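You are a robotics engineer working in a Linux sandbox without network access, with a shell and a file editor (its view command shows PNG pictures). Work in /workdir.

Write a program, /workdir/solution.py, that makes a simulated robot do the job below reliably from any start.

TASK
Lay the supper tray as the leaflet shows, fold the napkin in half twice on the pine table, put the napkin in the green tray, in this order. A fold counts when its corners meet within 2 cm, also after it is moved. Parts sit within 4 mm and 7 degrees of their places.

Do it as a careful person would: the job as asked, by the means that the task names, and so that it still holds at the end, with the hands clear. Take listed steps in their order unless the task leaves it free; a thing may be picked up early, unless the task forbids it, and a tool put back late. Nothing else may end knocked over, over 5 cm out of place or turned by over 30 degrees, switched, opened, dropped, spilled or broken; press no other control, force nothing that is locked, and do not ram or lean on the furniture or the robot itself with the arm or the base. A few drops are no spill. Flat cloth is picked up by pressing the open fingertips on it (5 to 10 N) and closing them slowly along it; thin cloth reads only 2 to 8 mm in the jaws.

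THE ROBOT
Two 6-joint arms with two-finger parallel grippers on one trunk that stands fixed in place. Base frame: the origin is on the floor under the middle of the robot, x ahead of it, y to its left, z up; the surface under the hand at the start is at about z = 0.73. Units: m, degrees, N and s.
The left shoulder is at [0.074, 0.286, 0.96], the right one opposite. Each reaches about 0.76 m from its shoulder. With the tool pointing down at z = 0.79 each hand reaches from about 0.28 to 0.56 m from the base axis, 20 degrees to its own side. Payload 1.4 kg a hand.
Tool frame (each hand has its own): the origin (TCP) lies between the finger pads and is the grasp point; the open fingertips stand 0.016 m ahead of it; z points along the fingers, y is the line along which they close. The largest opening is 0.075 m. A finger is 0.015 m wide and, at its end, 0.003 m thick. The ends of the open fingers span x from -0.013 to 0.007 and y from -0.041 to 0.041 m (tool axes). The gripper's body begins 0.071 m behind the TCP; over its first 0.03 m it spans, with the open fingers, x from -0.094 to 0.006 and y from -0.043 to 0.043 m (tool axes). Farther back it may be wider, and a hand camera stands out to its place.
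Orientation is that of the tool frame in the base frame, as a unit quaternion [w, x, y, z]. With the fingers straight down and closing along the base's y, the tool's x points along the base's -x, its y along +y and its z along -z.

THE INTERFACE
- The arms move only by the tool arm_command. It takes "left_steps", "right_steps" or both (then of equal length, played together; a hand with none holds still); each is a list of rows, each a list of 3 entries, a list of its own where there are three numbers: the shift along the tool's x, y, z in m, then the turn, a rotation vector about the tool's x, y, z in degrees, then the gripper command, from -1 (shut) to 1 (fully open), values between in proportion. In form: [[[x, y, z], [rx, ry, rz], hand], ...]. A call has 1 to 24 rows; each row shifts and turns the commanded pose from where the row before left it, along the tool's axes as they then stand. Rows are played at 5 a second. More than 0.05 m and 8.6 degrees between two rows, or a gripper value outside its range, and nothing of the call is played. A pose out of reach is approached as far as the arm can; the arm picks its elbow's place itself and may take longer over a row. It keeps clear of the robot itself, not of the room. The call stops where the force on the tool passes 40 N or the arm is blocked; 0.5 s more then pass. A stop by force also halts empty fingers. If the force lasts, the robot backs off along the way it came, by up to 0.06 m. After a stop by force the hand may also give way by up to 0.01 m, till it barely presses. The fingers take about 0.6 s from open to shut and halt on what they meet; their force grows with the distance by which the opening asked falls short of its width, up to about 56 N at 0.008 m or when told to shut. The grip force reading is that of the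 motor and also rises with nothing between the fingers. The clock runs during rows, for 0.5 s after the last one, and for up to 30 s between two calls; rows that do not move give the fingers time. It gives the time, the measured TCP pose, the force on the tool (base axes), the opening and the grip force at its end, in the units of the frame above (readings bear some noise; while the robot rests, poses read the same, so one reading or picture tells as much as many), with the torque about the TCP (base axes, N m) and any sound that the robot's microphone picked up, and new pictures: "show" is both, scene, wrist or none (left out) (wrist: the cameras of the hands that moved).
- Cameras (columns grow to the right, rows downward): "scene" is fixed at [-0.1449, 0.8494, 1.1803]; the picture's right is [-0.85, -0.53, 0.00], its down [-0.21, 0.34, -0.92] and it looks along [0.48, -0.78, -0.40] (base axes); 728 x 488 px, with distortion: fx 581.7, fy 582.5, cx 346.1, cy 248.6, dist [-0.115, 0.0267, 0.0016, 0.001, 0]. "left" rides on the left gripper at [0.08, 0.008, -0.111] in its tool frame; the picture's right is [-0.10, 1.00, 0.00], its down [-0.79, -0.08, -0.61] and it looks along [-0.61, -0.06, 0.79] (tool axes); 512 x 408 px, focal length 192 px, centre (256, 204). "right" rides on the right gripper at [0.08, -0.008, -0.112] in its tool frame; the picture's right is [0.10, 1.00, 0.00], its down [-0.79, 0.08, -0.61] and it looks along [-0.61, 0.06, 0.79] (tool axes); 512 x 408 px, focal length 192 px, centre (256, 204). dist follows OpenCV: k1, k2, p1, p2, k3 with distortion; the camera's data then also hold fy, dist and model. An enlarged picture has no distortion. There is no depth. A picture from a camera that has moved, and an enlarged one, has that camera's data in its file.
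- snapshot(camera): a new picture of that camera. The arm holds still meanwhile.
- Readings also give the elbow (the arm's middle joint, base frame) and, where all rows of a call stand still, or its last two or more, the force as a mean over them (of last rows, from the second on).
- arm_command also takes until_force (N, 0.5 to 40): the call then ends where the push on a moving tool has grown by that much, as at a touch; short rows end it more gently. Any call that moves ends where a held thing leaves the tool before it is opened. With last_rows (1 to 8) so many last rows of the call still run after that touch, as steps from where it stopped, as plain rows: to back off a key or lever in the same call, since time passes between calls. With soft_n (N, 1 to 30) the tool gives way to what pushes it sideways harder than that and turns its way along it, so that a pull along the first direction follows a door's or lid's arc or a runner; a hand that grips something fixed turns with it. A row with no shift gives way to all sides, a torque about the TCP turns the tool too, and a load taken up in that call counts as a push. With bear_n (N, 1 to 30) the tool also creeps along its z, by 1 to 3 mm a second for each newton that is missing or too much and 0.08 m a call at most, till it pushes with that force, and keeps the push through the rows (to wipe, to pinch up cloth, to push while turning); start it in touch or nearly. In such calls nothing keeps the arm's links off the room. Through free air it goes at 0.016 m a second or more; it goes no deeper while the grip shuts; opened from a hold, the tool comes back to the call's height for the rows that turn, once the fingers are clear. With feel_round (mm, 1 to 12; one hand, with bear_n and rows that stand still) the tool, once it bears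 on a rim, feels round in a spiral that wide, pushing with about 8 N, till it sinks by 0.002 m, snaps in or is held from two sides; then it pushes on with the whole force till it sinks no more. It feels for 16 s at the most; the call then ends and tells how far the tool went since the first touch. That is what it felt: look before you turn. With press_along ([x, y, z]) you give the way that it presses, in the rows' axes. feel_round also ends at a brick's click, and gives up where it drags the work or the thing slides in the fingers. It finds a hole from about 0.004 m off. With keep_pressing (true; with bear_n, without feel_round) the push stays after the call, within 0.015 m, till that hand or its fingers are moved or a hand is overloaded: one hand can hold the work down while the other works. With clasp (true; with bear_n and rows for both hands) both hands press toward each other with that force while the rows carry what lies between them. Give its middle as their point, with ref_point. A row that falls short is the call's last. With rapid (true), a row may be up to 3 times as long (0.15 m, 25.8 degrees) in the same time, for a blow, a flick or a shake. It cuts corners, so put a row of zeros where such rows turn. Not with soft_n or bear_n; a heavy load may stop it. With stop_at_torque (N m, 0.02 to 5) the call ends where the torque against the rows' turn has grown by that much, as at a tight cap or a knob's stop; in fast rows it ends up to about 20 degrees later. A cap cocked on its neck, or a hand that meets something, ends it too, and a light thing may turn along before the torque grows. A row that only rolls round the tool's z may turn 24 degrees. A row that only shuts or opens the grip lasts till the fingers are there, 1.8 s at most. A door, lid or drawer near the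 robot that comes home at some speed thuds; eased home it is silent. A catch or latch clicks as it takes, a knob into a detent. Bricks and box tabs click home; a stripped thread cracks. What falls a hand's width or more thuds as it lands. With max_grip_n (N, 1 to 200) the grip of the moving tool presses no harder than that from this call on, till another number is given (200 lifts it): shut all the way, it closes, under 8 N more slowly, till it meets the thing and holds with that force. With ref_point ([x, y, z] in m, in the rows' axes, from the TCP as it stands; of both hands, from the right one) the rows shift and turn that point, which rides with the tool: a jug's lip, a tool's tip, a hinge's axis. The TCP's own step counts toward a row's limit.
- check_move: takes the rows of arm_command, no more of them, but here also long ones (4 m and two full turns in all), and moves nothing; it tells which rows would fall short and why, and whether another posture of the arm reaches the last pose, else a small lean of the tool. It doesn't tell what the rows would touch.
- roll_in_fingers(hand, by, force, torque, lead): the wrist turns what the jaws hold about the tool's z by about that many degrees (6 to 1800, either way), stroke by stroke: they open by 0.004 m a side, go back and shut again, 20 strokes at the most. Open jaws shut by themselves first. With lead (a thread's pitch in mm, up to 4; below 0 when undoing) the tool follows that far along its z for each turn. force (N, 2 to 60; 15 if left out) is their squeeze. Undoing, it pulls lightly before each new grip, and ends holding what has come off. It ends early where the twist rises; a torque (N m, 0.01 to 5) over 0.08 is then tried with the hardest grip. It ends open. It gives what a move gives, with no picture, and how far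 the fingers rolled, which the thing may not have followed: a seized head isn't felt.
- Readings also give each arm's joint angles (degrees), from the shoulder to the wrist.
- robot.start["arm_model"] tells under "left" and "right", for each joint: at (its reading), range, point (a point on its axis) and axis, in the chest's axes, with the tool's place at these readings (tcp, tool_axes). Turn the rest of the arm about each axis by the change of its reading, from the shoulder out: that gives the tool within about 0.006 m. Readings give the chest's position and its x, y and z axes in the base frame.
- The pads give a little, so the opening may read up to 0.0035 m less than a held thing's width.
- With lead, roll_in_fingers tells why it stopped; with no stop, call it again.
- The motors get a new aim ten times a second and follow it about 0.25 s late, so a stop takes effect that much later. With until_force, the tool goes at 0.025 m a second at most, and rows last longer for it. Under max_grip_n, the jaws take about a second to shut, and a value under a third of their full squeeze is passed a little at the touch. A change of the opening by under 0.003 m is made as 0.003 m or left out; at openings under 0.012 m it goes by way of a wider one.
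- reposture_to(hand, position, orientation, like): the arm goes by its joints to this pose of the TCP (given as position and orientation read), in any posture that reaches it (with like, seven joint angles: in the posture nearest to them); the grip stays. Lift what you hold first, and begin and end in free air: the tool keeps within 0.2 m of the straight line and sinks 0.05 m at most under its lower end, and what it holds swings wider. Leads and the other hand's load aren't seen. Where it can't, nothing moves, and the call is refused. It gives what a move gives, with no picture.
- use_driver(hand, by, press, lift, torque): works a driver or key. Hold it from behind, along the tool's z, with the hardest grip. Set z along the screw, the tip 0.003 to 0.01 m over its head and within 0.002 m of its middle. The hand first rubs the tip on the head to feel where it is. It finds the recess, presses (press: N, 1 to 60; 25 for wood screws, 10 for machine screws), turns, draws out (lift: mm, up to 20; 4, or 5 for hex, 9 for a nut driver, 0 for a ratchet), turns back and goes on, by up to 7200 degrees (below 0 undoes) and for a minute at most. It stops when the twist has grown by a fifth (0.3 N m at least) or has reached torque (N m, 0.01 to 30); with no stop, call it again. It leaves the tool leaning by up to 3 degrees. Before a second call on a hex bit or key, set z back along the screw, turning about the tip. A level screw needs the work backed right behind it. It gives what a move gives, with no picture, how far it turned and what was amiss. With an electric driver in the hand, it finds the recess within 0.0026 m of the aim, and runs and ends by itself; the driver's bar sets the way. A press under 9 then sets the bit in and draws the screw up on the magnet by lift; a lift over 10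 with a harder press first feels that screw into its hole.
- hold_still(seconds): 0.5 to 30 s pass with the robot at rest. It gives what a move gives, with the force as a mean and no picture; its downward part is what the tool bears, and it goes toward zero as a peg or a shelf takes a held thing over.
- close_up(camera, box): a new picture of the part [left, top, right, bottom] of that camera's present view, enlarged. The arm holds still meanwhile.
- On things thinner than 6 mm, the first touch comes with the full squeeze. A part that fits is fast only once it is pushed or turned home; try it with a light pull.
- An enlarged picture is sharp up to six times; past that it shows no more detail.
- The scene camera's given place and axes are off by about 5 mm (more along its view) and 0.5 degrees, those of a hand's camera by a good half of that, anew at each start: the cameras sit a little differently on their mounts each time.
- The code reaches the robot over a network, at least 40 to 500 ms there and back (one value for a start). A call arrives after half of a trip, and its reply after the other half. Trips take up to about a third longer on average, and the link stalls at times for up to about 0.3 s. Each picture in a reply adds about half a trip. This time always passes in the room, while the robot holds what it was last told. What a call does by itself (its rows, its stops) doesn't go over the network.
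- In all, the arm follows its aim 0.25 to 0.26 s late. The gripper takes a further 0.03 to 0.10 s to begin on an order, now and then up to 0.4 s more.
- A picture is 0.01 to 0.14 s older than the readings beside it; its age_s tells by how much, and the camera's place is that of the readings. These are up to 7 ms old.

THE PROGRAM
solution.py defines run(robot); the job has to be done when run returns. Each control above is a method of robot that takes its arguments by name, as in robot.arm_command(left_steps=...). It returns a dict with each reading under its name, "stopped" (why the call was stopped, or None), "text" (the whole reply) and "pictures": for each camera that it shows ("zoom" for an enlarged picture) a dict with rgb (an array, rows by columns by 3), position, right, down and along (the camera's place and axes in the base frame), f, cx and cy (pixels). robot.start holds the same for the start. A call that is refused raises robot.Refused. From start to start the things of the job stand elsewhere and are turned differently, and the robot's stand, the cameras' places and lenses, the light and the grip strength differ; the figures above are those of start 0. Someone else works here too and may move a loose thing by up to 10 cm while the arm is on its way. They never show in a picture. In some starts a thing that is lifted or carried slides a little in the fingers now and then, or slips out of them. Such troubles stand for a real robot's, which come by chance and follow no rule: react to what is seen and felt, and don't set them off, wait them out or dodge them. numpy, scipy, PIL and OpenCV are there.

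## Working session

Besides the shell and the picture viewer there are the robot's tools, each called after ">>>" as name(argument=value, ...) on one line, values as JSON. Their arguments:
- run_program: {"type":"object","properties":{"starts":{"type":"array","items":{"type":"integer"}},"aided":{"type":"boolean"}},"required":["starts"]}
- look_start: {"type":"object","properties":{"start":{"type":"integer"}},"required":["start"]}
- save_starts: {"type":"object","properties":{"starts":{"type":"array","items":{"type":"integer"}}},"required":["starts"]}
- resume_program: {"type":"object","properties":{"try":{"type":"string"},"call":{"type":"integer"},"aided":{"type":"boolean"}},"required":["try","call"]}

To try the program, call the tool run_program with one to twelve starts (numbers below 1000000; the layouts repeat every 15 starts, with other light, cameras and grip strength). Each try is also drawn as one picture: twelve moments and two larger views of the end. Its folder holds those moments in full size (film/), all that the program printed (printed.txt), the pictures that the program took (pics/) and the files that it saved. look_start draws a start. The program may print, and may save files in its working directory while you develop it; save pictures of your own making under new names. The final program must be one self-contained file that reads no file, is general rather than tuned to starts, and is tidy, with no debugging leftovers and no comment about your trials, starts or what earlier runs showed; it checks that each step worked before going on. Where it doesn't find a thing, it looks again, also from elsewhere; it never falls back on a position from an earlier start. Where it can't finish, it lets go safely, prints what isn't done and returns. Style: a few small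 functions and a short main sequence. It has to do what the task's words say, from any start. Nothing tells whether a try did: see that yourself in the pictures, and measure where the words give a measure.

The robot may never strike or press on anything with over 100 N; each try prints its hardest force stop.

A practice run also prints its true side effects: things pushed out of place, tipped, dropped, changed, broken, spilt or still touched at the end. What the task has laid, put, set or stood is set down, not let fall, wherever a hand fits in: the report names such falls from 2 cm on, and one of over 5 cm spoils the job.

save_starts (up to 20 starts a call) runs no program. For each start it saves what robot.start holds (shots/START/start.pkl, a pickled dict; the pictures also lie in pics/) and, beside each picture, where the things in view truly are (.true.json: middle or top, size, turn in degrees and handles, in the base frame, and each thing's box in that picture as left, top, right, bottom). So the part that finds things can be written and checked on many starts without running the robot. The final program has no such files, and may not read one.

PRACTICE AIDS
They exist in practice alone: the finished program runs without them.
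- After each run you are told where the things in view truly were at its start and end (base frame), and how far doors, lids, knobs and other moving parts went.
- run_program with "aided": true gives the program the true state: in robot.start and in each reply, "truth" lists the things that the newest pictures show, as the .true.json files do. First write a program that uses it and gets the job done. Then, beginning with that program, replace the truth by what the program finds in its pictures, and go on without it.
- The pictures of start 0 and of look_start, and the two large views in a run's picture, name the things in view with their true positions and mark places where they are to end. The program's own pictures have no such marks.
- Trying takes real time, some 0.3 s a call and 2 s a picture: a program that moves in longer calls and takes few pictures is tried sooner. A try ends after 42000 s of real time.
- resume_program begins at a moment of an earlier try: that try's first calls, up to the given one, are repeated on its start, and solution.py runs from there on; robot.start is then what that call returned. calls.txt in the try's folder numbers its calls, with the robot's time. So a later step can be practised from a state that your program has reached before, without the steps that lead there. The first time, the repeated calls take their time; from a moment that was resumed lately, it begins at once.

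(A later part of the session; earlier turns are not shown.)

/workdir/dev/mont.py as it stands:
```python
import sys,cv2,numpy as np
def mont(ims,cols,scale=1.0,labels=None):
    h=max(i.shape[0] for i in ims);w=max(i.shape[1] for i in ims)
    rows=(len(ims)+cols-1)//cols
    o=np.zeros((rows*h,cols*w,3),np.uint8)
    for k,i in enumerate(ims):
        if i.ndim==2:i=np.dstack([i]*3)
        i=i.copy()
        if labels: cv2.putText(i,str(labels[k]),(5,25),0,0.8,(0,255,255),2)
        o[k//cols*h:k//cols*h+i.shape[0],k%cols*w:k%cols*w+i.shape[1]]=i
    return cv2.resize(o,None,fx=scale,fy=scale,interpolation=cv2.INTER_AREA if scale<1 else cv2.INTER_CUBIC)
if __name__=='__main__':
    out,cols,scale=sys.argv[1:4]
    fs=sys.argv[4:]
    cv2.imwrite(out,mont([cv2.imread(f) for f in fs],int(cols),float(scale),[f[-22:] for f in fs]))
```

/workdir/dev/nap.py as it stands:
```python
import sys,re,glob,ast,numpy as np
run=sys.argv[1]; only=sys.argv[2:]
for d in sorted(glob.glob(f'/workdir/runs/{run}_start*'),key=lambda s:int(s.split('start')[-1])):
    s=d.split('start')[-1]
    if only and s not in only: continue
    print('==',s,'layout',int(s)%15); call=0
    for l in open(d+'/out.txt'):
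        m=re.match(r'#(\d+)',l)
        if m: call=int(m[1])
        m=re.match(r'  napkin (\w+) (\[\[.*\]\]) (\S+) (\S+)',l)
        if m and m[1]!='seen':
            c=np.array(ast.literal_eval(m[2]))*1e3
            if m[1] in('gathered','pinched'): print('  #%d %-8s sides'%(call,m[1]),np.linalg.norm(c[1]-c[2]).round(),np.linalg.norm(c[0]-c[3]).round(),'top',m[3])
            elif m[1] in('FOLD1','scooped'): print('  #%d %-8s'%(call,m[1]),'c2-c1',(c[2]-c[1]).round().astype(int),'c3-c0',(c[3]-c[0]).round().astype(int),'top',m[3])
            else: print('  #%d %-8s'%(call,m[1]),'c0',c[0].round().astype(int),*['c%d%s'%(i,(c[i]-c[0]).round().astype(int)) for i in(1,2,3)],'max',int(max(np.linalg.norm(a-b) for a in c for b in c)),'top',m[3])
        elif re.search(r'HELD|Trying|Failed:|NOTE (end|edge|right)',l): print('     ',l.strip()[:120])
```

View /workdir/dev/m1.jpg

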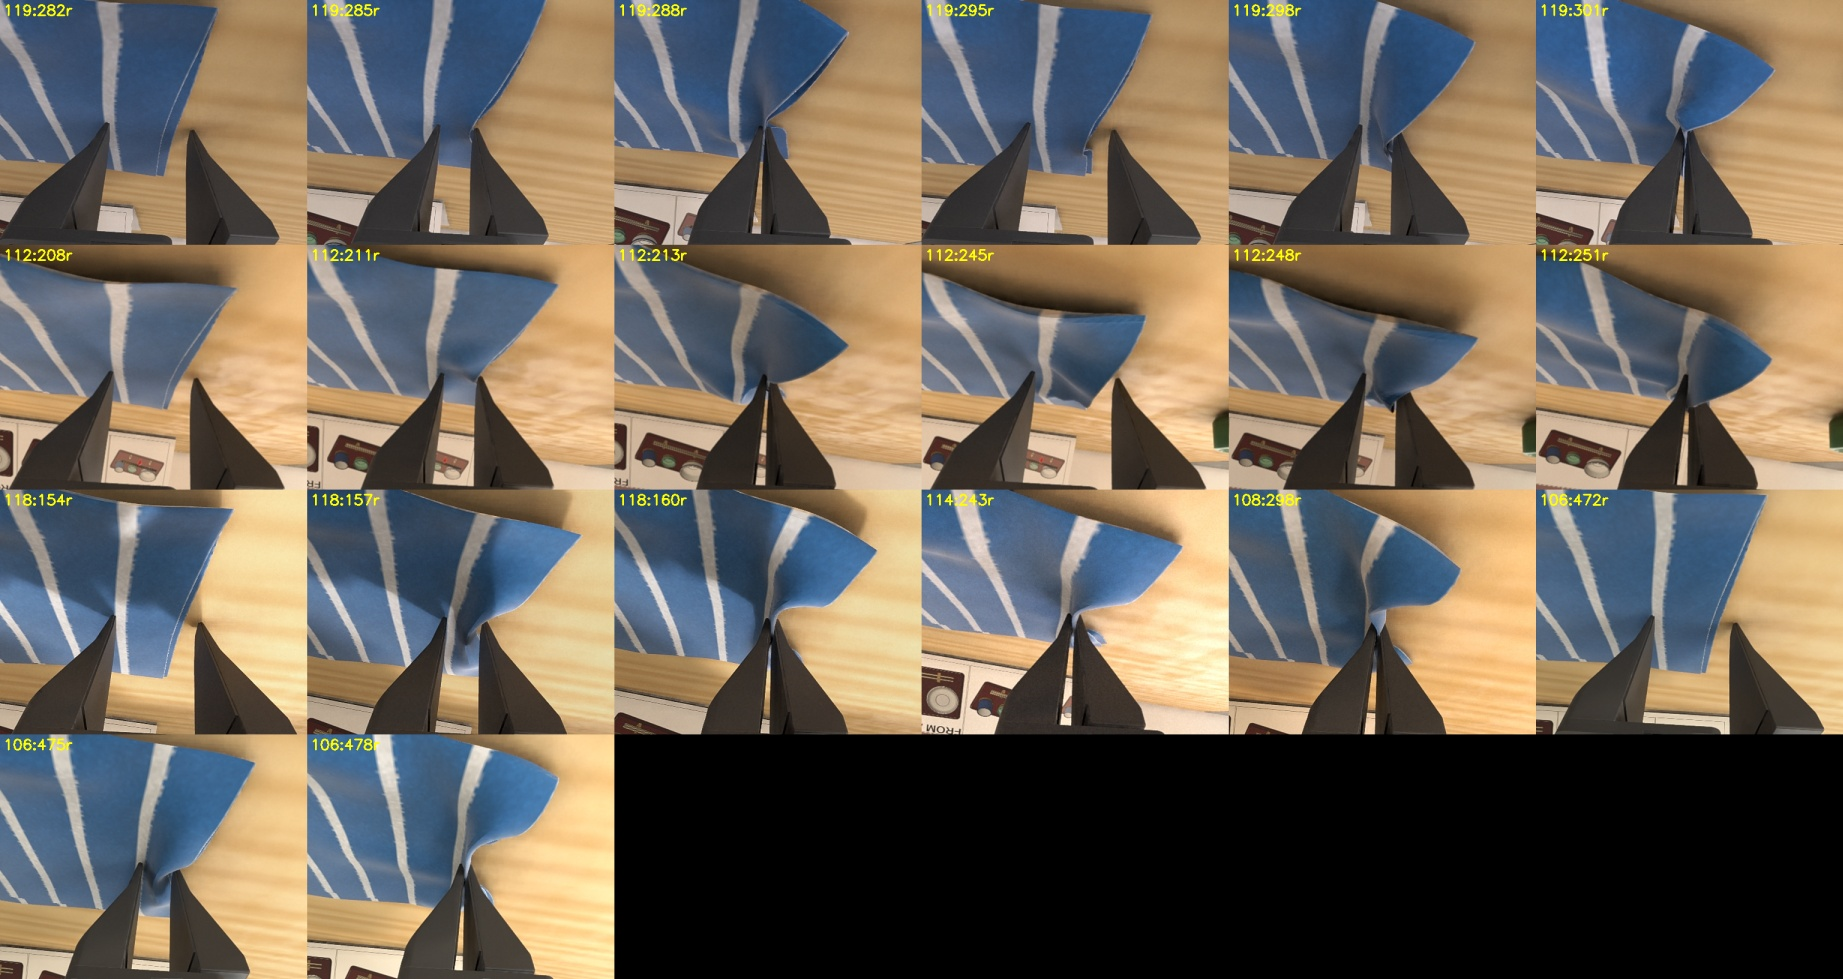

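```bash
cd /workdir
cat src/b_models.py src/e_survey.py src/f_finding.py src/g_laying.py
```

```text
# ---------------------------------------------------------------- what things look like

class Edge(namedtuple("Edge", "rows outward colour top_only")):
    """The outermost of some rows of points, one under the other; its colour falls off outward.

    With top_only it counts only where the topmost row is outermost.
    """

    def seen_from(self, camera):
        rays = self.rows - camera[:3, 3]
        outermost = np.arctan2(np.sum(rays * self.outward, axis=2), -rays[..., 2]).argmax(axis=0)
        points = self.rows[outermost, np.arange(len(outermost))]
        return points, np.cross(UP, self.outward), ~(self.top_only & (outermost > 0))


class Silhouette(namedtuple("Silhouette", "body cover colour")):
    """The outline of a convex body, where another one does not cover it."""

    def seen_from(self, camera):
        def flat(points):
            local = apply(np.linalg.inv(camera), points)
            return np.float32(1000 * local[:, :2] / local[:, 2:])

        corners = self.body[cv2.convexHull(flat(self.body), clockwise=True, returnPoints=False).ravel()]
        points = np.concatenate([np.linspace(a, b, 1 + int(np.linalg.norm(b - a) / 0.004), endpoint=False)
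                                 for a, b in zip(corners, np.roll(corners, -1, axis=0))])
        ways, cover = np.roll(points, -1, axis=0) - points, cv2.convexHull(flat(self.cover))
        shown = [cv2.pointPolygonTest(cover, point.tolist(), True) < -5 for point in flat(points + ways / 2)]
        return points + ways / 2, unit(ways), np.array(shown)


PINE_WARMTH, PINE_TINT = 0.39, 0.04
CONTRAST = {
    "red": lambda r, g, b: r - 1.6 * g + 0.45 * b,
    "gold": lambda r, g, b: g - 0.6 * b,
    "green": lambda r, g, b: (1.5 * g - r - 0.5 * b) * 160 / (g + 60),
    "celadon": lambda r, g, b: 1.6 * g - r,
    "navy": lambda r, g, b: b - r,
    "white": lambda r, g, b: np.minimum(r, b),
}


def lathed(profile):
    return np.concatenate([circle(radius) + z * UP for radius, z in profile])


def round_edge(profile, colour, top_only=False, centre=(0, 0), sense=1):
    return Edge(lathed(profile).reshape(len(profile), -1, 3) + (*centre, 0), sense * circle(1.0), colour, top_only)


def straight_edges(corners, heights, colour, trim, top_only=False):
    """The sides of an anticlockwise polygon, without its corners."""
    corners, edges = np.pad(corners, ((0, 0), (0, 1))), []
    for a, b in zip(corners, np.roll(corners, -1, axis=0)):
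        along, count = unit(b - a), max(6, int(np.linalg.norm(b - a) / 0.008))
        rows = np.array([np.linspace(a + trim * along, b - trim * along, count) + z * UP for z in heights])
        edges.append(Edge(rows, np.tile(np.cross(along, UP), (count, 1)), colour, top_only))
    return edges


def rectangle(x, y):
    return np.array([(x, y), (-x, y), (-x, -y), (x, -y)])


TRAY_HALF, TRAY_FLOOR, REST_TOP = (0.085, 0.1375), 0.005, 0.0195
GREEN_HALF, GREEN_FLOOR, GREEN_RIM = 0.105, 0.005, 0.030
STICK_HALF, STICK_THICK, STAND_TOP = 0.105, 0.007, 0.0135
NAPKIN, CLOTH = 0.322, 0.0013

# What stands in the hands' way: half its ground plan, its height, and how much it leans back.
Box = namedtuple("Box", "half height slope")
BOXES = {
    "tray": Box(TRAY_HALF, 0.012, 0),
    "green tray": Box((GREEN_HALF, GREEN_HALF), GREEN_RIM, 0),
    "stand": Box((0.032, 0.095), 0.02, 0),
    "leaflet": Box((0.09, 0.21), 0.27, 0.7),
}

# The rim's radius and height, the same for points down the wall, and the radius of the foot.
Vessel = namedtuple("Vessel", "radius height wall foot colour")
VESSELS = {
    "rice bowl": Vessel(0.0497, 0.0545, [(0.0497, 0.0545), (0.043, 0.023)], 0.0243, "white"),
    "relish dish": Vessel(0.0287, 0.0265, [(0.0265, 0.0265), (0.0287, 0.0255), (0.0273, 0.013)], 0.0182, "green"),
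    "tea cup": Vessel(0.0267, 0.0575, [(0.0267, 0.0575), (0.0255, 0.02), (0.0248, 0.014)], 0.0201, "navy"),
}
FOOT, RING = 0.006, 0.0043    # the height of the feet, and how far outside them the tray's gold rings run
STICKS = ("first chopstick", "second chopstick")

# The leaflet's steps, as places in the tray's frame: x away from the diner, y to the diner's left.
PLACES = {
    "rice bowl": (0.0225, 0.078, TRAY_FLOOR),
    "relish dish": (0.030, -0.018, TRAY_FLOOR),
    "tea cup": (0.030, -0.094, TRAY_FLOOR),
    "first chopstick": (-0.062, 0, REST_TOP + STICK_THICK / 2),
    "second chopstick": (-0.0492, 0, REST_TOP + STICK_THICK / 2),
}
# The jaws' opening before a thing is taken, while it is held, and to let it go.
OPENINGS = {"rice bowl": (0.03, 0.005, 0.02), "relish dish": (WIDE, 0.057, 0.068),
            "tea cup": (WIDE, 0.053, 0.066), **dict.fromkeys(STICKS, (0.018, 0.006, 0.0095))}

STICK_SIDES = straight_edges([(0.0024, STICK_HALF), (-0.0024, STICK_HALF), (-0.0035, -STICK_HALF),
                              (0.0035, -STICK_HALF)], (0.003, -0.003), "white", 0.001)
BODIES = {**{name: lathed([*v.wall, (v.foot, 0)]) for name, v in VESSELS.items()},
          **dict.fromkeys(STICKS, np.concatenate([side.rows[0] for side in STICK_SIDES]))}
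EDGES = {
    # The vessels are known by their rims alone, as their glossy walls mirror what they stand on.
    "rice bowl": [round_edge([VESSELS["rice bowl"][:2]], "white")],
    "relish dish": [round_edge([VESSELS["relish dish"][:2]], "celadon")],
    "tea cup": [round_edge([(0.0267, 0.0575), (0.0255, 0.013)], "navy", True),
                round_edge([(0.0235, 0.0575)], "navy", sense=-1)],
    **dict.fromkeys(STICKS, STICK_SIDES + 4 * [STICK_SIDES[2]]),    # the thick end counts as much as a side
    "tray": straight_edges(rectangle(*TRAY_HALF), (0.013, 0.004), "red", 0.016)
    + [round_edge([(v.foot + RING + sense * 0.002, z) for z in (0.010, TRAY_FLOOR)], "gold", True, PLACES[name][:2], sense)
       for name, v in VESSELS.items() for sense in (1, -1)],
    "green tray": straight_edges(rectangle(GREEN_HALF, GREEN_HALF), (GREEN_RIM, 0), "green", 0.02, True),
}


def held_edges(name):
    """A vessel in the hand shows from the side, so all of its outline is used."""
    if name in STICKS:
        return EDGES[name]
    vessel = VESSELS[name]
    body, foot = (lathed([*part, (vessel.foot, FOOT)]) for part in (vessel.wall, [(vessel.foot, 0)]))
    return [Silhouette(body, foot, vessel.colour), Silhouette(foot, body, vessel.colour), *EDGES[name][1:]]


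# Convex pieces of the gripper in the tool's frame; a finger's y counts from its inner face.
FINGER = [
    [(0.006, 0, TIP), (0.006, 0.003, TIP), (-0.009, 0, TIP), (-0.009, 0.003, TIP),
     (0.006, 0, -0.056), (0.006, 0.022, -0.056), (-0.05, 0, -0.056), (-0.05, 0.022, -0.056)],
    [(-0.009, 0, TIP), (-0.094, 0, -0.05), (-0.094, 0.008, -0.056), (0, 0, -0.056), (0, 0.02, -0.056)],
]
PALM = list(itertools.product((-0.09, 0.006), (-0.05, 0.05), (-0.056, -0.1)))
WRIST = [list(itertools.product((0.0, 0.1), (-0.025, 0.025), (-0.1, -0.135))),
         list(itertools.product((-0.09, 0.0), (-0.045, 0.045), (-0.1, -0.2)))]
FINGER_END = np.array([(0.005, 0.0077, -0.012), (0.006, 0.0027, 0.015), (0.006, 0.0002, TIP),
                       (-0.008, 0.0002, TIP), (-0.02, 0.0002, 0.004)])


def gripper_pieces(opening):
    return [(np.array(piece) + [0, opening / 2, 0]) * [1, side, 1]
            for piece in FINGER for side in (1, -1)] + [np.array(PALM)]


# ---------------------------------------------------------------- looking round

# Poses (x, y, z, yaw, tilt, roll) of the left and the right hand, well above all that stands on the table.
LOOKOUTS = [
    ((0.33, 0.28, 0.93, 0, -5, 0), (0.30, -0.28, 0.93, 0, -5, 0)),
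    ((0.38, 0.28, 0.90, 70, 5, 0), (0.36, -0.20, 0.88, -75, 10, 0)),
    ((0.35, -0.08, 0.90, -5, -5, -20), (0.45, -0.32, 0.93, 0, 0, 0)),
    ((0.40, 0.28, 0.88, -75, 15, 0), (0.38, -0.30, 0.88, 70, 15, 0)),
]
ON_TABLE = [0.05, 0.05, 1e-4, 1e-4, 1e-4, 0.2]    # how uncertain the place and the turn of a tray are at first
TRAYS = {"tray": ("red", TRAY_HALF, 0.008), "green tray": ("green", (GREEN_HALF, GREEN_HALF), 0.02)}


def lookout(x, y, z, *angles):
    return pose((x, y, z), pointing(*angles))


def find_tray(view, name, known):
    """Search the whole view for one of the trays; if its place is known, this tells the arm's errors."""
    estimate, (colour, half, height) = view.arm.estimate, TRAYS[name]
    masks = from_above(view, TABLE + height)
    score, x, y, yaw = best_match(masks[colour], ~masks[colour], masks["seen"], [rectangle(*half)], range(-40, 45, 8))
    TRACE("find", name, np.round([score, x, y, yaw], 3))  # DEV
    if score < 0.5:
        return False
    before = estimate.mean.copy(), estimate.cov.copy(), dict(estimate.slots)
    if not known:
        estimate.put(name, flat_pose(x, y, TABLE, yaw), ON_TABLE)
    middle = view.pixels((x, y, TABLE))
    mean, _ = estimate.solve(lambda m: (view.pixels(estimate.get(name, m)[:3], view.camera(m)) - middle) / 4,
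                             [view.arm.hand, name], estimate.mean, 99)
    if fit(view, name, 0.014 if known else 0.025, mean=mean):
        return True
    estimate.mean, estimate.cov, estimate.slots = before
    return False


def find_wall(view):
    """Where the table ends to the right of the tray, counted from the tray's middle."""
    estimate, masks = view.arm.estimate, from_above(view)
    x, y = estimate.get("tray")[:2]
    rows, ys = np.abs(GRID[:, 0, 0] - x - 0.15) < 0.2, GRID[0, :, 1]
    bare = masks["wood"][rows].sum(axis=0) <= 0.25 * masks["seen"][rows].sum(axis=0)
    wall = ys[bare & (ys < y - TRAY_HALF[1] - 0.02)].max()
    TRACE("wall", wall - y)  # DEV
    return wall - y


def overview(arms):
    """The colour masks of the whole table, each half as the hand above it sees it."""
    estimate = arms[0].estimate
    x = max(estimate.get("tray")[0] - 0.02, 0.27)
    y = (estimate.get("tray")[1] + estimate.get("green tray")[1]) / 2
    reply = move({arm: [lookout(x, y + 0.15 * arm.side, 1.03, -8 * arm.side, 15)] for arm in arms},
                 step=0.04, opening=WIDE, show="wrist")
    views = [View(arm, reply["pictures"][arm.hand]) for arm in arms]
    for view, (nearer, farther) in zip(views[::-1], itertools.permutations(TRAYS)):
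        if not fit(view, nearer, 0.012):
            find_tray(view, nearer, False)
        fit(view, farther, 0.012)
    left, right = map(from_above, views)
    on_left = left["seen"] & ((GRID[..., 1] > y) | ~right["seen"])
    return {name: np.where(on_left, left[name], right[name]) for name in left if name != "rgb"}


def find_obstacles(estimate, masks):
    """Find the chopsticks' stand by its dark rails, and the leaflet by its lower edge."""
    ahead, left = np.moveaxis(GRID - estimate.get("tray")[:2], -1, 0)
    dark = masks["brown"] & (left > TRAY_HALF[1] + 0.01) & (ahead < 0.2)
    rails = [rectangle(0.014, 0.06), *(rectangle(0.035, 0.006) + (0, y) for y in (-0.063, 0.063))]
    score, x, y, yaw = best_match(dark, ~dark, masks["seen"], rails, range(-40, 41, 4))
    TRACE("stand", np.round([score, x, y, yaw], 3))  # DEV
    if score > 0.25:
        estimate.put("stand", flat_pose(x, y, TABLE, yaw), [0.01] * 6)
    paper = ndimage.binary_opening(masks["white"], iterations=3) & (ahead > 0.2)
    foot = paper & np.roll(masks["wood"] | masks["cloth"], 7, axis=0)
    depth, width = BOXES["leaflet"].half
    score, x, y, yaw = best_match(foot, ~foot, masks["seen"], [rectangle(0.005, width)], range(-30, 31, 2))
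    TRACE("leaflet", np.round([score, x, y, yaw], 3))  # DEV
    if score > 0.25:
        estimate.put("leaflet", flat_pose(x, y, TABLE, yaw) @ pose((depth - 0.007, 0, 0)), [0.01] * 6)


def survey(arms):
    """Look at the trays from several sides, which finds them and tells the arms' errors."""
    reply, known, walls, views = arms[0].robot.start, set(), [], {arm: [] for arm in arms}
    for poses in [None] + LOOKOUTS:
        if poses:
            reply = move({arm: [lookout(*p)] for arm, p in zip(arms, poses)}, show="wrist")
        for arm, nearest in zip(arms[::-1], TRAYS):
            view = View(arm, reply["pictures"][arm.hand])
            views[arm].append(view)
            for name in dict.fromkeys([nearest, "tray"]):
                if (name == nearest or name in known) and find_tray(view, name, name in known):
                    known.add(name)
            if nearest == "tray" and "tray" in known:
                walls.append(find_wall(view))
    for arm in arms:
        view = View(arm, reply["pictures"][arm.hand])
        view.rgb = np.mean([v.rgb for v in views[arm]], axis=0)
        fit_fingers(view)
    if len(known) < len(TRAYS):
        raise Failed("the trays were not found")
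    arm.estimate.reset("wall", arm.estimate.get("tray")[1] + np.median(walls), [0.01])
    find_obstacles(arm.estimate, overview(arms))


# ---------------------------------------------------------------- finding a way

HOVER = 0.05
CLEAR = TABLE + 0.11    # a hand at this height passes over all that stands on the table


def hand_points(opening):
    """Points all over the hand, in the tool's frame."""
    return np.concatenate([np.linspace(a, b, 5) for piece in gripper_pieces(opening) + WRIST
                           for a, b in itertools.combinations(np.array(piece), 2)])


def box_gaps(estimate, points, names):
    """How far each point stays from the nearest of these boxes."""
    gaps = np.ones(len(points))
    for name in estimate.slots.keys() & names:
        local, box = apply(np.linalg.inv(estimate.where(name)), points), BOXES[name]
        beside = (np.abs(local[:, :2] - np.outer(local[:, 2], (box.slope, 0))) - box.half).max(axis=1)
        gaps = np.minimum(gaps, np.maximum(beside, local[:, 2] - box.height))
    return gaps


def clearance(estimate, points, but=None):
    """How far the points stay from the wall, the leaflet and the vessels."""
    gaps = [points[:, 1].min() - estimate.get("wall")[0], box_gaps(estimate, points, ["leaflet"]).min()]
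    for name in VESSELS.keys() & estimate.slots.keys() - {but}:
        x, y, z = (points - estimate.get(name)[:3]).T
        gaps.append(np.maximum(np.hypot(x, y) - VESSELS[name].radius, z - VESSELS[name].height).min())
    return min(gaps)


def plan_way(arm, begin, end, points, heights, load=None):
    """The lowest, and then the straightest, way on which these points of the tool pass the other things."""
    def gap(frame):
        return clearance(arm.estimate, apply(frame, points), load)

    way = (end - begin)[:3, 3]
    halfway = arm.tool((arm.joints_for(begin)[0] + arm.joints_for(end)[0]) / 2)[:3, :3]
    asides = sorted(np.arange(-6, 7) * 0.02, key=abs)
    usable = functools.cache(lambda up: allowed(arm, [shifted(frame, up * UP) for frame in (begin, end)], arm.opening))
    for height, aside, share in itertools.product(heights, asides, (0.5, 0.25, 0.75)):
        if aside and not usable(height):
            continue
        bend = pose(begin[:3, 3] + share * way + aside * unit(np.cross(UP, way)), halfway)
        if load:
            bend[:3, :3] = advanced(begin, share * difference(begin, end))[:3, :3]
        path = [shifted(frame, height * UP) for frame in (begin, bend, end)]
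        needed = min(0.012, gap(path[0]) - 0.002, gap(path[2]) - 0.002)
        if all(gap(advanced(a, part * difference(a, b))) > needed for a, b in zip(path, path[1:])
               for part in np.linspace(0, 1, 9)) and allowed(arm, path, arm.opening):
            TRACE("way", height, share, round(aside, 2), round(needed, 3))  # DEV
            return path
    raise Failed("there is no free way for the hand")


def travel(arm, target, opening):
    """Take the empty hand up, across and down to a pose."""
    begin, end = (shifted(frame, max(0, CLEAR - frame[2, 3]) * UP) for frame in (arm.tool(), target))
    path = plan_way(arm, begin, end, hand_points(max(opening, arm.opening)), (0, -0.02, -0.035))
    move({arm: path + [target] * (not np.allclose(path[-1], target))}, opening=opening)


def overlook(arm, point, distance=0.32):
    """A pose from which the hand's camera has the point in the middle of its free view."""
    yaw = yaw_of(point - arm.chain.points[0])
    sight = arm.mount[:3, 3] + distance * np.array([-0.2, 0, 0.98])
    targets = [pose(point - pointing(yaw, tilt) @ sight, pointing(yaw, tilt)) for tilt in range(-10, 46, 5)]
    return max(targets, key=lambda target: min(arm.room(target), 25))


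# ---------------------------------------------------------------- finding the tableware

# How uncertain the place and the turn of a thing are.
STANDING = [0.02, 0.02, 0.0005, 0.01, 0.01, 1e-4]
PERCHED = [0.01, 0.01, 0.003, 0.08, 0.08, 1e-4]
LYING = [0.02, 0.02, 0.001, 0.015, 1e-4, 0.1]
HELD = [0.003, 0.003, 0.003, 0.03, 0.03, 0.03]
# Places to look at, in the tray's frame.
SEARCHED = [(0.17, 0, 0), (0.29, 0, 0), (0, 0.27, 0), (0, 0.38, 0), (0.2, 0.15, 0), (0, 0.15, 0), (0, 0, 0)]


def place_of(estimate, name):
    return estimate.where("tray") @ pose(PLACES[name])


def spot_vessel(view, name):
    """The place with the best round rim of the right size and colour."""
    vessel = VESSELS[name]
    masks = from_above(view, TABLE + vessel.height)
    dx, dy = np.gradient(cv2.GaussianBlur(np.log(masks["rgb"] + 10), (0, 0), 0.8), axis=(0, 1))
    grain = np.sum((dx + 1j * dy) ** 2, axis=2) / (np.sum(dx ** 2 + dy ** 2, axis=2) + 0.003) * masks["seen"]
    cells = np.add.outer(np.arange(-30, 31), 1j * np.arange(-30, 31)) * CELL
    ring = np.exp(-((np.abs(cells) - vessel.radius) / CELL) ** 2)
    roundness = signal.fftconvolve(grain, ring * np.exp(-2j * np.angle(cells)) / ring.sum(), "same").real
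    colour, napkin = (cv2.GaussianBlur(np.float32(masks[key]), (0, 0), 0.7 * vessel.radius / CELL)
                      for key in (vessel.colour, "blue"))
    reached = np.linalg.norm(GRID - view.arm.chain.points[0, :2], axis=2) < 0.72
    score = roundness * np.minimum(colour / (0.1 if vessel.colour == "navy" else 0.3), 1) * (napkin < 0.2) * reached
    cell = np.unravel_index(score.argmax(), score.shape)
    TRACE("spot", name, round(score[cell], 2), round(colour[cell], 2), GRID[cell])  # DEV
    return flat_pose(*GRID[cell]) if score[cell] > 0.35 else None


def spot_stick(view, name):
    """The pose of the best pale line, other than the one that the other chopstick makes."""
    estimate, height = view.arm.estimate, TABLE + STAND_TOP + STICK_THICK / 2
    masks = from_above(view, height)
    pale = np.log(masks["rgb"].min(axis=2) + 10)
    ridge = masks["seen"] & (cv2.morphologyEx(pale, cv2.MORPH_TOPHAT, np.ones((7, 7))) > 0.16)
    ridge &= ~ndimage.binary_closing(masks["blue"], iterations=5)
    for other in set(STICKS) & estimate.slots.keys() - {name}:
        local = np.abs((GRID - estimate.get(other)[:2]) @ estimate.where(other)[:2, :2])
        ridge &= (local[..., 0] > 0.007) | (local[..., 1] > STICK_HALF + 0.01)
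    ground = masks["wood"] | masks["brown"] | masks["red"] | masks["blue"]
    score, x, y, yaw = best_match(ridge, ground, masks["seen"], [rectangle(0.002, STICK_HALF)], range(-50, 51, 2))
    TRACE("spot", name, np.round([score, x, y, yaw], 3))  # DEV
    if score < 0.3:
        return None
    across, along = np.meshgrid(np.arange(-5, 6) * CELL, np.arange(-70, 71) * CELL)
    band = apply(flat_pose(x, y, height, yaw), np.dstack([across, along, 0 * along]))
    ridge, brown, red, seen = (sample(mask, (band[..., 1::-1] - GRID[0, 0, ::-1]) / CELL) > 0.5
                               for mask in (ridge, masks["brown"], masks["red"], masks["seen"]))
    # The thick end is where the line begins; what shows beside the line tells what it lies on.
    end = 8 + np.correlate(ridge[:, 4:7].any(axis=1), np.r_[np.full(8, -2.0), np.ones(24)])[:70].argmax()
    if not seen[end - 4, 5]:
        return None
    rails = brown[end:end + 52].any() and brown[end + 52:end + 105].any()
    support = REST_TOP if red[end:].mean() > 0.2 else STAND_TOP if rails else 0
    end = view.on_plane(view.pixels(band[end, 5:6]), TABLE + support + STICK_THICK / 2)[0]
    return flat_pose(*end, yaw) @ pose((0, STICK_HALF, 0))


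def look(arm, reply=None):
    """The reply's picture, or else a new one; the trays in it tell the arm's present errors."""
    view = View(arm, reply["pictures"][arm.hand]) if reply else glance(arm)
    view.trays = [name for name in TRAYS if fit(view, name, 0.007, 0.45)]
    return view


def measure(arm, name, frame):
    """Find a thing close to where it is expected, in an enlarged picture; in the fingers it may have slid down."""
    estimate = arm.estimate
    view = glance(arm, np.concatenate([apply(frame, BODIES[name] + margin) for margin in circle(0.018, 4)]))
    if holding(arm):
        sigma, edges, guesses = HELD, held_edges(name), [(0.004, 0), (0.008, 0), (0.008, -0.01 * UP)]
    elif name in STICKS:
        sigma, edges, guesses = LYING, EDGES[name], [(0.006, along * frame[:3, 1]) for along in (0, 0.008, -0.008, 0.016)]
    else:
        on_tray = box_gaps(estimate, frame[None, :3, 3], ["tray"])[0] < 0.02
        sigma, edges, guesses = PERCHED if on_tray else STANDING, EDGES[name], [(0.008, 0), (0.004, 0)]
    for reach, offset in guesses:
        estimate.put(name, shifted(frame, offset), sigma)
        if fit(view, name, reach, 0.8, edges=edges):
            return True
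    estimate.put(name, frame, sigma)
    return False


def find(view, name):
    """Search the whole view for a piece of tableware."""
    frame = (spot_vessel if name in VESSELS else spot_stick)(view, name)
    return frame is not None and measure(view.arm, name, frame)


def search(arm, names):
    """Look where the things were seen last, and then from elsewhere, till they are found."""
    estimate, missing = arm.estimate, list(names)
    tray = estimate.where("tray")
    points = [estimate.get(name)[:3] - 0.04 * LEFT * (name not in VESSELS)
              for name in names + ["stand"] * (names[0] in STICKS) if name in estimate.slots]
    for x, y, _ in points + list(apply(tray, SEARCHED if names[0] in VESSELS else SEARCHED[2:])):
        travel(arm, overlook(arm, np.array([max(x, 0.28), max(y, tray[1, 3] - 0.03), TABLE])), WIDE)
        view = look(arm)
        missing = [name for name in missing if not find(view, name)]
        if not missing:
            return
    raise Failed(f"the {missing[0]} was not found")


# ---------------------------------------------------------------- laying the tray

def holds(name):
    """Ways to hold a thing, as the tilt and the tool's pose in the thing's frame."""
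    if name in STICKS:
        return [(tilt, tips_at(np.array([0, -0.017, -0.002]), pointing(90 * side, tilt)))
                for side in (1, -1) for tilt in (0, -10, 10, -20, 20)]
    vessel, tilts = VESSELS[name], (0, 10, 20, 30, 35, 40, 45, 50)
    if 2 * vessel.radius < WIDE:
        return [(tilt, pose((-0.002, 0, 0.7 * vessel.height + 0.006), pointing(0, tilt))) for tilt in tilts]
    return [(tilt, tips_at(np.array([0.0002 * tilt - 0.005, side * (vessel.radius - 0.005), vessel.height - 0.015]),
                           pointing(0, tilt, -11 * side))) for side in (1, -1) for tilt in tilts]


def plan_grip(arm, name, opening):
    """The tool's poses, in the thing's frame, to take it where it is and to put it on its place."""
    estimate, plans = arm.estimate, []
    # A vessel may be turned about its upright; a chopstick rolls about its length to suit the jaws.
    angles = np.arange(-135, 136, 15) if name in VESSELS else np.arange(0, 41, 5)
    spins = [pose(rotation=turn(np.radians(angle) * np.eye(3)[2 if name in VESSELS else 1])) for angle in angles]
    ends = level(estimate.where(name)), place_of(estimate, name)
    hands = hand_points(opening), hand_points(OPENINGS[name][2])

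    def cost(tool, hand):
        gap = clearance(estimate, apply(tool, hand), name)
        room = min(arm.room(tool), arm.room(shifted(tool, HOVER * UP))) if gap > 0.003 else -1
        return 0.01 / min(gap, 0.02) + 8 / min(room, 35) if room > 2 else np.inf

    @functools.cache
    def free(end, spin, hold):
        tool = ends[end] @ spins[spin] @ holds(name)[hold][1]
        return allowed(arm, [shifted(tool, (-0.003, 0, HOVER)), tool], opening)

    turning = np.abs(np.subtract.outer(angles, angles)) / 300 if name in VESSELS else np.add.outer(angles, angles) / 30
    for k, (tilt, hold) in enumerate(holds(name)):
        costs = np.add.outer(*([cost(end @ spin @ hold, hand) for spin in spins] for end, hand in zip(ends, hands)))
        plans += [(costs[i, j] + turning[i, j] + abs(tilt) / 50, i, j, k)
                  for i, j in np.argwhere(np.isfinite(costs)) if abs(angles[i] - angles[j]) < 170]
    for _, i, j, k in sorted(plans):
        if free(0, i, k) and free(1, j, k):
            TRACE("plan", name, round(_, 2), "tilt", holds(name)[k][0], "spins", angles[i], angles[j])  # DEV
            return spins[i] @ holds(name)[k][1], spins[j] @ holds(name)[k][1]
    raise Failed(f"the {name} can't be reached")


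def pick_up(arm, name, hold, opening):
    """Close in on a thing, looking once more just before the fingers reach it, and take it; the hold it got."""
    estimate = arm.estimate

    def above(height):
        return shifted(level(estimate.where(name)) @ hold, height * UP)

    travel(arm, above(HOVER), opening)
    look(arm)
    for heights in ([0.03], [0.012, 0.0]):
        if not measure(arm, name, level(estimate.where(name))):
            raise Failed(f"the {name} is no longer there")
        for height in heights:
            steer({arm: above(height)})
    TRACE("picture", arm, name)  # DEV
    if np.linalg.norm(difference(arm.tool(), above(0))[:3]) > 0.006:
        raise Failed(f"the fingers did not get round the {name}")
    grip([arm], 0.0, 4, max_grip_n=30)
    if not holding(arm):
        raise Failed(f"the fingers missed the {name}")
    # The shutting jaws bring the thing to their middle.
    aside = np.linalg.inv(arm.tool())[1] @ above(0)[:, 3]
    return np.linalg.inv(estimate.where(name)) @ arm.tool() @ pose((0, aside, 0))


def set_down(arm, name, hold):
    """Carry a thing to its place, see how it lies in the fingers, and lower it till it all but touches."""
    estimate = arm.estimate
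    points = np.r_[hand_points(arm.opening), apply(np.linalg.inv(hold), BODIES[name])]
    path = plan_way(arm, arm.tool(), place_of(estimate, name) @ hold, points, (0.026, 0.045, 0.08), name)
    move({arm: path[:1]}, step=0.008)
    move({arm: path[1:]}, step=0.02)
    for heights in ([0.02, 0.015], [0.011, 0.007, 0.003, 0]):
        view = look(arm)
        if not holding(arm):
            raise Failed(f"the {name} slipped out of the fingers")
        if "tray" not in view.trays and find_tray(view, "tray", False):
            return set_down(arm, name, hold)
        if measure(arm, name, arm.tool() @ np.linalg.inv(hold)):
            hold = np.linalg.inv(estimate.where(name)) @ arm.tool()
        TRACE("error", arm, name)  # DEV
        for height in heights:
            steer({arm: shifted(place_of(estimate, name) @ hold, height * UP)})
    TRACE("picture", arm, name)  # DEV
    grip([arm], max(OPENINGS[name][2], arm.opening + 0.0033), 2)
    steer({arm: shifted(arm.tool(), HOVER * UP)})


def let_go(arm):
    """Lower what the hand holds till it touches down, open the fingers and raise the hand."""
    if holding(arm):
        for _ in range(3):
            grip([arm], 0.0, 20, bear_n=3)
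        grip([arm], min(WIDE, arm.opening + 0.012), 2)
    if arm.tool()[2, 3] < CLEAR:
        play({arm: [(shifted(arm.aim, height * UP), arm.asked) for height in np.linspace(0.01, 0.06, 6)]})


def in_place(estimate, name, within=0.0027):
    off = np.linalg.inv(place_of(estimate, name)) @ estimate.where(name)
    TRACE("off", name, np.round(off[:3, 3] * 1e3, 1), round(lean_of(off), 1))  # DEV
    if name in VESSELS:    # a vessel that stands level near its ring stands in it
        return np.linalg.norm(off[:3, 3]) < 0.005 and lean_of(off) < 3.5
    return np.linalg.norm(off[:2, 3]) < within and abs(yaw_of(off[:3, 0])) < 4


def lay(arm, name):
    """Put a thing on its place, trying again till it is seen to sit there."""
    estimate, seen = arm.estimate, name in arm.estimate.slots
    for _ in range(6):
        if not seen:
            search(arm, [name])
        if in_place(estimate, name):
            return
        beside = name in STICKS and np.linalg.norm(difference(estimate.where(name), place_of(estimate, name))[:3]) < 0.04
        opening = OPENINGS[name][2 if beside else 0]
        try:
            take, put = plan_grip(arm, name, opening)
            set_down(arm, name, put @ np.linalg.inv(take) @ pick_up(arm, name, take, opening))
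            look(arm)
            seen = measure(arm, name, place_of(estimate, name))
        except Failed as trouble:
            print(f"Trying the {name} again: {trouble}")
            let_go(arm)
            seen = False
    raise Failed(f"the {name} is not in its place")


def misplaced(arm):
    """Look over the tray for the things that are not in their places."""
    estimate = arm.estimate
    travel(arm, estimate.where("tray") @ lookout(0.01, 0.03, 0.17, 35, 0), WIDE)
    look(arm)
    return [name for name in PLACES if not (measure(arm, name, place_of(estimate, name)) and in_place(estimate, name, 0.0033))]
```

```bash
cd /workdir; sed -n 1,110p src/c_seeing.py; cat dev/off.py
```

```text
# ---------------------------------------------------------------- seeing

class Arm:
    """One arm with the estimate of its errors."""

    # Joint offsets, shift of the base, shift of the tool, shift and turn of the camera.
    SIGMA = np.r_[np.radians([0.5, 1, 1, 4, 3, 4]), [0.02] * 3, [0.006] * 3, [0.003] * 3, [0.005] * 3]
    # What those leave unexplained; it changes as the joints move.
    SLACK = np.array([0.0012] * 3 + [0.004] * 3)

    def __init__(self, robot, hand, estimate):
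        start = robot.start
        self.robot, self.hand, self.estimate, self.slack = robot, hand, estimate, hand + " slack"
        self.chain = Chain(start["arm_model"][hand], np.array(start["chest position"]))
        self.joints, self.side = self.chain.home, 1 if hand == "left" else -1
        estimate.reset(hand, 0.0, self.SIGMA)
        estimate.reset(self.slack, 0.0, self.SLACK)
        self.read(start)
        self.aim, self.asked, self.load = self.reading, self.opening, 0.0
        self.mount = np.linalg.inv(self.reading) @ camera_reading(start["pictures"][hand])
        self.gains = colour_gains(start["pictures"][hand]["rgb"])
        self.anchor()

    def anchor(self):
        """Take in that the fingertips lie within some millimetres of their reading."""
        def residuals(mean):
            return (self.tool(mean=mean) - self.reading)[:3, 3] / 0.007
        self.estimate.update(residuals, [self.hand], 9)

    def read(self, reply):
        w, x, y, z = reply[self.hand + "_orientation"]
        self.opening = reply[self.hand + "_opening"]
        self.force = np.array(reply.get(self.hand + "_mean force", reply[self.hand + "_force"]))
        self.follow(pose(reply[self.hand + "_position"], Rotation.from_quat([x, y, z, w]).as_matrix()))

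    def follow(self, reading):
        joints = self.chain.inverse(reading, self.joints)[0]
        kept = np.exp(-np.linalg.norm(joints - self.joints))
        self.estimate.fade(self.slack, kept, self.SLACK * np.sqrt(1 - kept ** 2))
        self.reading, self.joints = reading, joints

    def tool(self, joints=None, mean=None):
        errors, slack = self.estimate.get(self.hand, mean), self.estimate.get(self.slack, mean)
        frame = self.chain.forward((self.joints if joints is None else joints) + errors[:6])[0]
        return pose(apply(frame, errors[9:12]) + errors[6:9] + slack[:3], turn(slack[3:]) @ frame[:3, :3])

    def camera_in_tool(self, mean=None):
        errors = self.estimate.get(self.hand, mean)
        return pose(self.mount[:3, 3] + errors[12:15], turn(errors[15:]) @ self.mount[:3, :3])

    def joints_for(self, target):
        """The joint readings at which the tool truly has this pose, and the distance left over."""
        errors, slack = self.estimate.get(self.hand), self.estimate.get(self.slack)
        rotation = turn(-slack[3:]) @ target[:3, :3]
        position = target[:3, 3] - slack[:3] - errors[6:9] - rotation @ errors[9:12]
        joints, miss = self.chain.inverse(pose(position, rotation), self.chain.home)
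        return joints - errors[:6], miss

    def reading_for(self, target):
        joints = self.joints_for(target)[0]
        return self.chain.forward(joints)[0] @ np.linalg.inv(self.tool(joints)) @ target

    def room(self, target):
        """Degrees left to the nearest joint limit, or to a stretched elbow; below 0 out of reach."""
        joints, miss = self.joints_for(target)
        low, high = self.chain.limits.T
        margins = [*(joints - low), *(high - joints), 2 * (joints[2] - STRETCHED)]
        return -90.0 if miss > 1e-3 else np.degrees(min(margins))

    def drawn_in(self, reading):
        """This reading, or one nearer to the shoulder if it would stretch the elbow."""
        for _ in range(20):
            if self.chain.inverse(reading, self.joints)[0][2] > STRETCHED - 0.02:
                break
            reading = shifted(reading, 0.004 * unit((self.chain.points[0] - reading[:3, 3]) * (1, 1, 0)))
        return reading


def camera_reading(picture):
    axes = np.c_[picture["right"], picture["down"], picture["along"]]
    return pose(picture["position"], turn(turn_of(axes)))


def hues(rgb):
    """How far each pixel tends to yellow rather than blue, and to red rather than green."""
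    r, g, b = np.moveaxis(np.log(rgb + 6), -1, 0)
    return g - b, r - 1.45 * g + 0.45 * b


def colour_gains(rgb):
    """The gains that take a camera's colour cast out of a picture of the pine table."""
    rgb, gains = cv2.blur(np.float32(rgb), (3, 3)), np.ones(3)
    for _ in range(3):
        warm, tint = hues(rgb * gains)
        woody = (rgb[..., 0] > 60) & (rgb[..., 0] < 250) & (np.abs(tint - PINE_TINT) < 0.17) & (warm > 0.25)
        if woody.mean() > 0.02:
            excess = np.median(warm[woody]) - PINE_WARMTH
            gains *= np.exp([PINE_TINT - np.median(tint[woody]) - 0.45 * excess, 0, excess])
    return np.float32(gains)


class View:
    """A picture from a hand's camera. It is to be used before that hand moves on."""

    def __init__(self, arm, picture):
        arm.follow(camera_reading(picture) @ np.linalg.inv(arm.mount))
        self.arm, self.f, self.centre = arm, picture["f"], np.array([picture["cx"], picture["cy"]]) - 0.5
        self.rgb = cv2.GaussianBlur(picture["rgb"] * arm.gains, (0, 0), 0.7)

    def camera(self, mean=None):
"""offline helpers: exec the sources, draw fits"""
import glob,pickle,sys,time,json
from mont import mont
SHOWN=[];VERB=[True]
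def TRACE(kind,*a):
    if kind=='fit':
        view,name,mean,points,pixels,found,matched,res=a
        TRACE.last=(name,len(found),int(found.sum()),int(matched),round(float(np.median(abs(res))),2))
        if VERB[0]: print('   fit',*TRACE.last)
        if not hasattr(view,'im'): view.im=cv2.resize(np.uint8(np.clip(view.rgb[...,::-1],0,255)),None,fx=2,fy=2,interpolation=cv2.INTER_CUBIC); SHOWN.append(view.im)
        u=view.pixels(apply(view.arm.estimate.where(name,mean),points),view.camera(mean))
        for p,q,f in zip(u,pixels,found):
            cv2.circle(view.im,tuple(np.int32(p*2+1).tolist()),2 if view.f<250 else 5,(255,255,0) if f else (255,0,255),-1)
            if f: cv2.circle(view.im,tuple(np.int32(q*2+1).tolist()),1,(0,0,255),-1)
    elif VERB[0]: print('  ',kind,*a)
for f in sorted(glob.glob('/workdir/src/*.py')): exec(compile(open(f).read(),f,'exec'))
np.set_printoptions(linewidth=200,suppress=True,precision=4)
A=np.array
def load(run):
    log=pickle.load(open('/workdir/runs/'+run+'/log.pkl','rb'))
    for l in log:
        for p in (l[2].get('pictures') or {}).values():
            if p['rgb'].ndim==1: p['rgb']=cv2.imdecode(p['rgb'],1)
    return log
def arm_str(a):
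    e=a.estimate.get(a.hand); return ' '.join(str(np.round(v,1)) for v in(np.degrees(e[:6]),e[6:9]*1e3,e[9:12]*1e3,e[12:15]*1e3,np.degrees(e[15:])))
class Replay:
    class Refused(Exception): pass
    def __init__(s,log): s.log=log; s.i=0; s.start=log[0][2]
    def __getattr__(s,n):
        def f(**k):
            s.i+=1; assert s.log[s.i][0]==n,(s.i,n,s.log[s.i][0]); return s.log[s.i][2]
        return f
def at_call(log,i):
    """arms in the state before call i, then having read its reply"""
    e,st,extra=pickle.loads(log[i][3]); est=Estimate(); r=Replay(log); r.i=i; arms={h:Arm(r,h,est) for h in HANDS}; est.__dict__.update(e)
    for a,d in zip(arms.values(),st):
        a.__dict__.update(d)
        if a.hand+'_position' in log[i][2]: a.read(log[i][2])
    return arms
def view_at(log,i,h=None):
    arms=at_call(log,i); h=log[i][1].get('camera',h); P=log[i][2]['pictures']
    return View(arms[h],P.get('zoom') or P[h])
def truth_at(log,i):
    T={}
    for l in log[:i+1]:
        st=[t for t in l[2].get('truth') or [] if t['name']=='long chopstick']
        if st: T['sticks']=st
        for t in l[2].get('truth') or []: T[t['name']]=t
    return T
```

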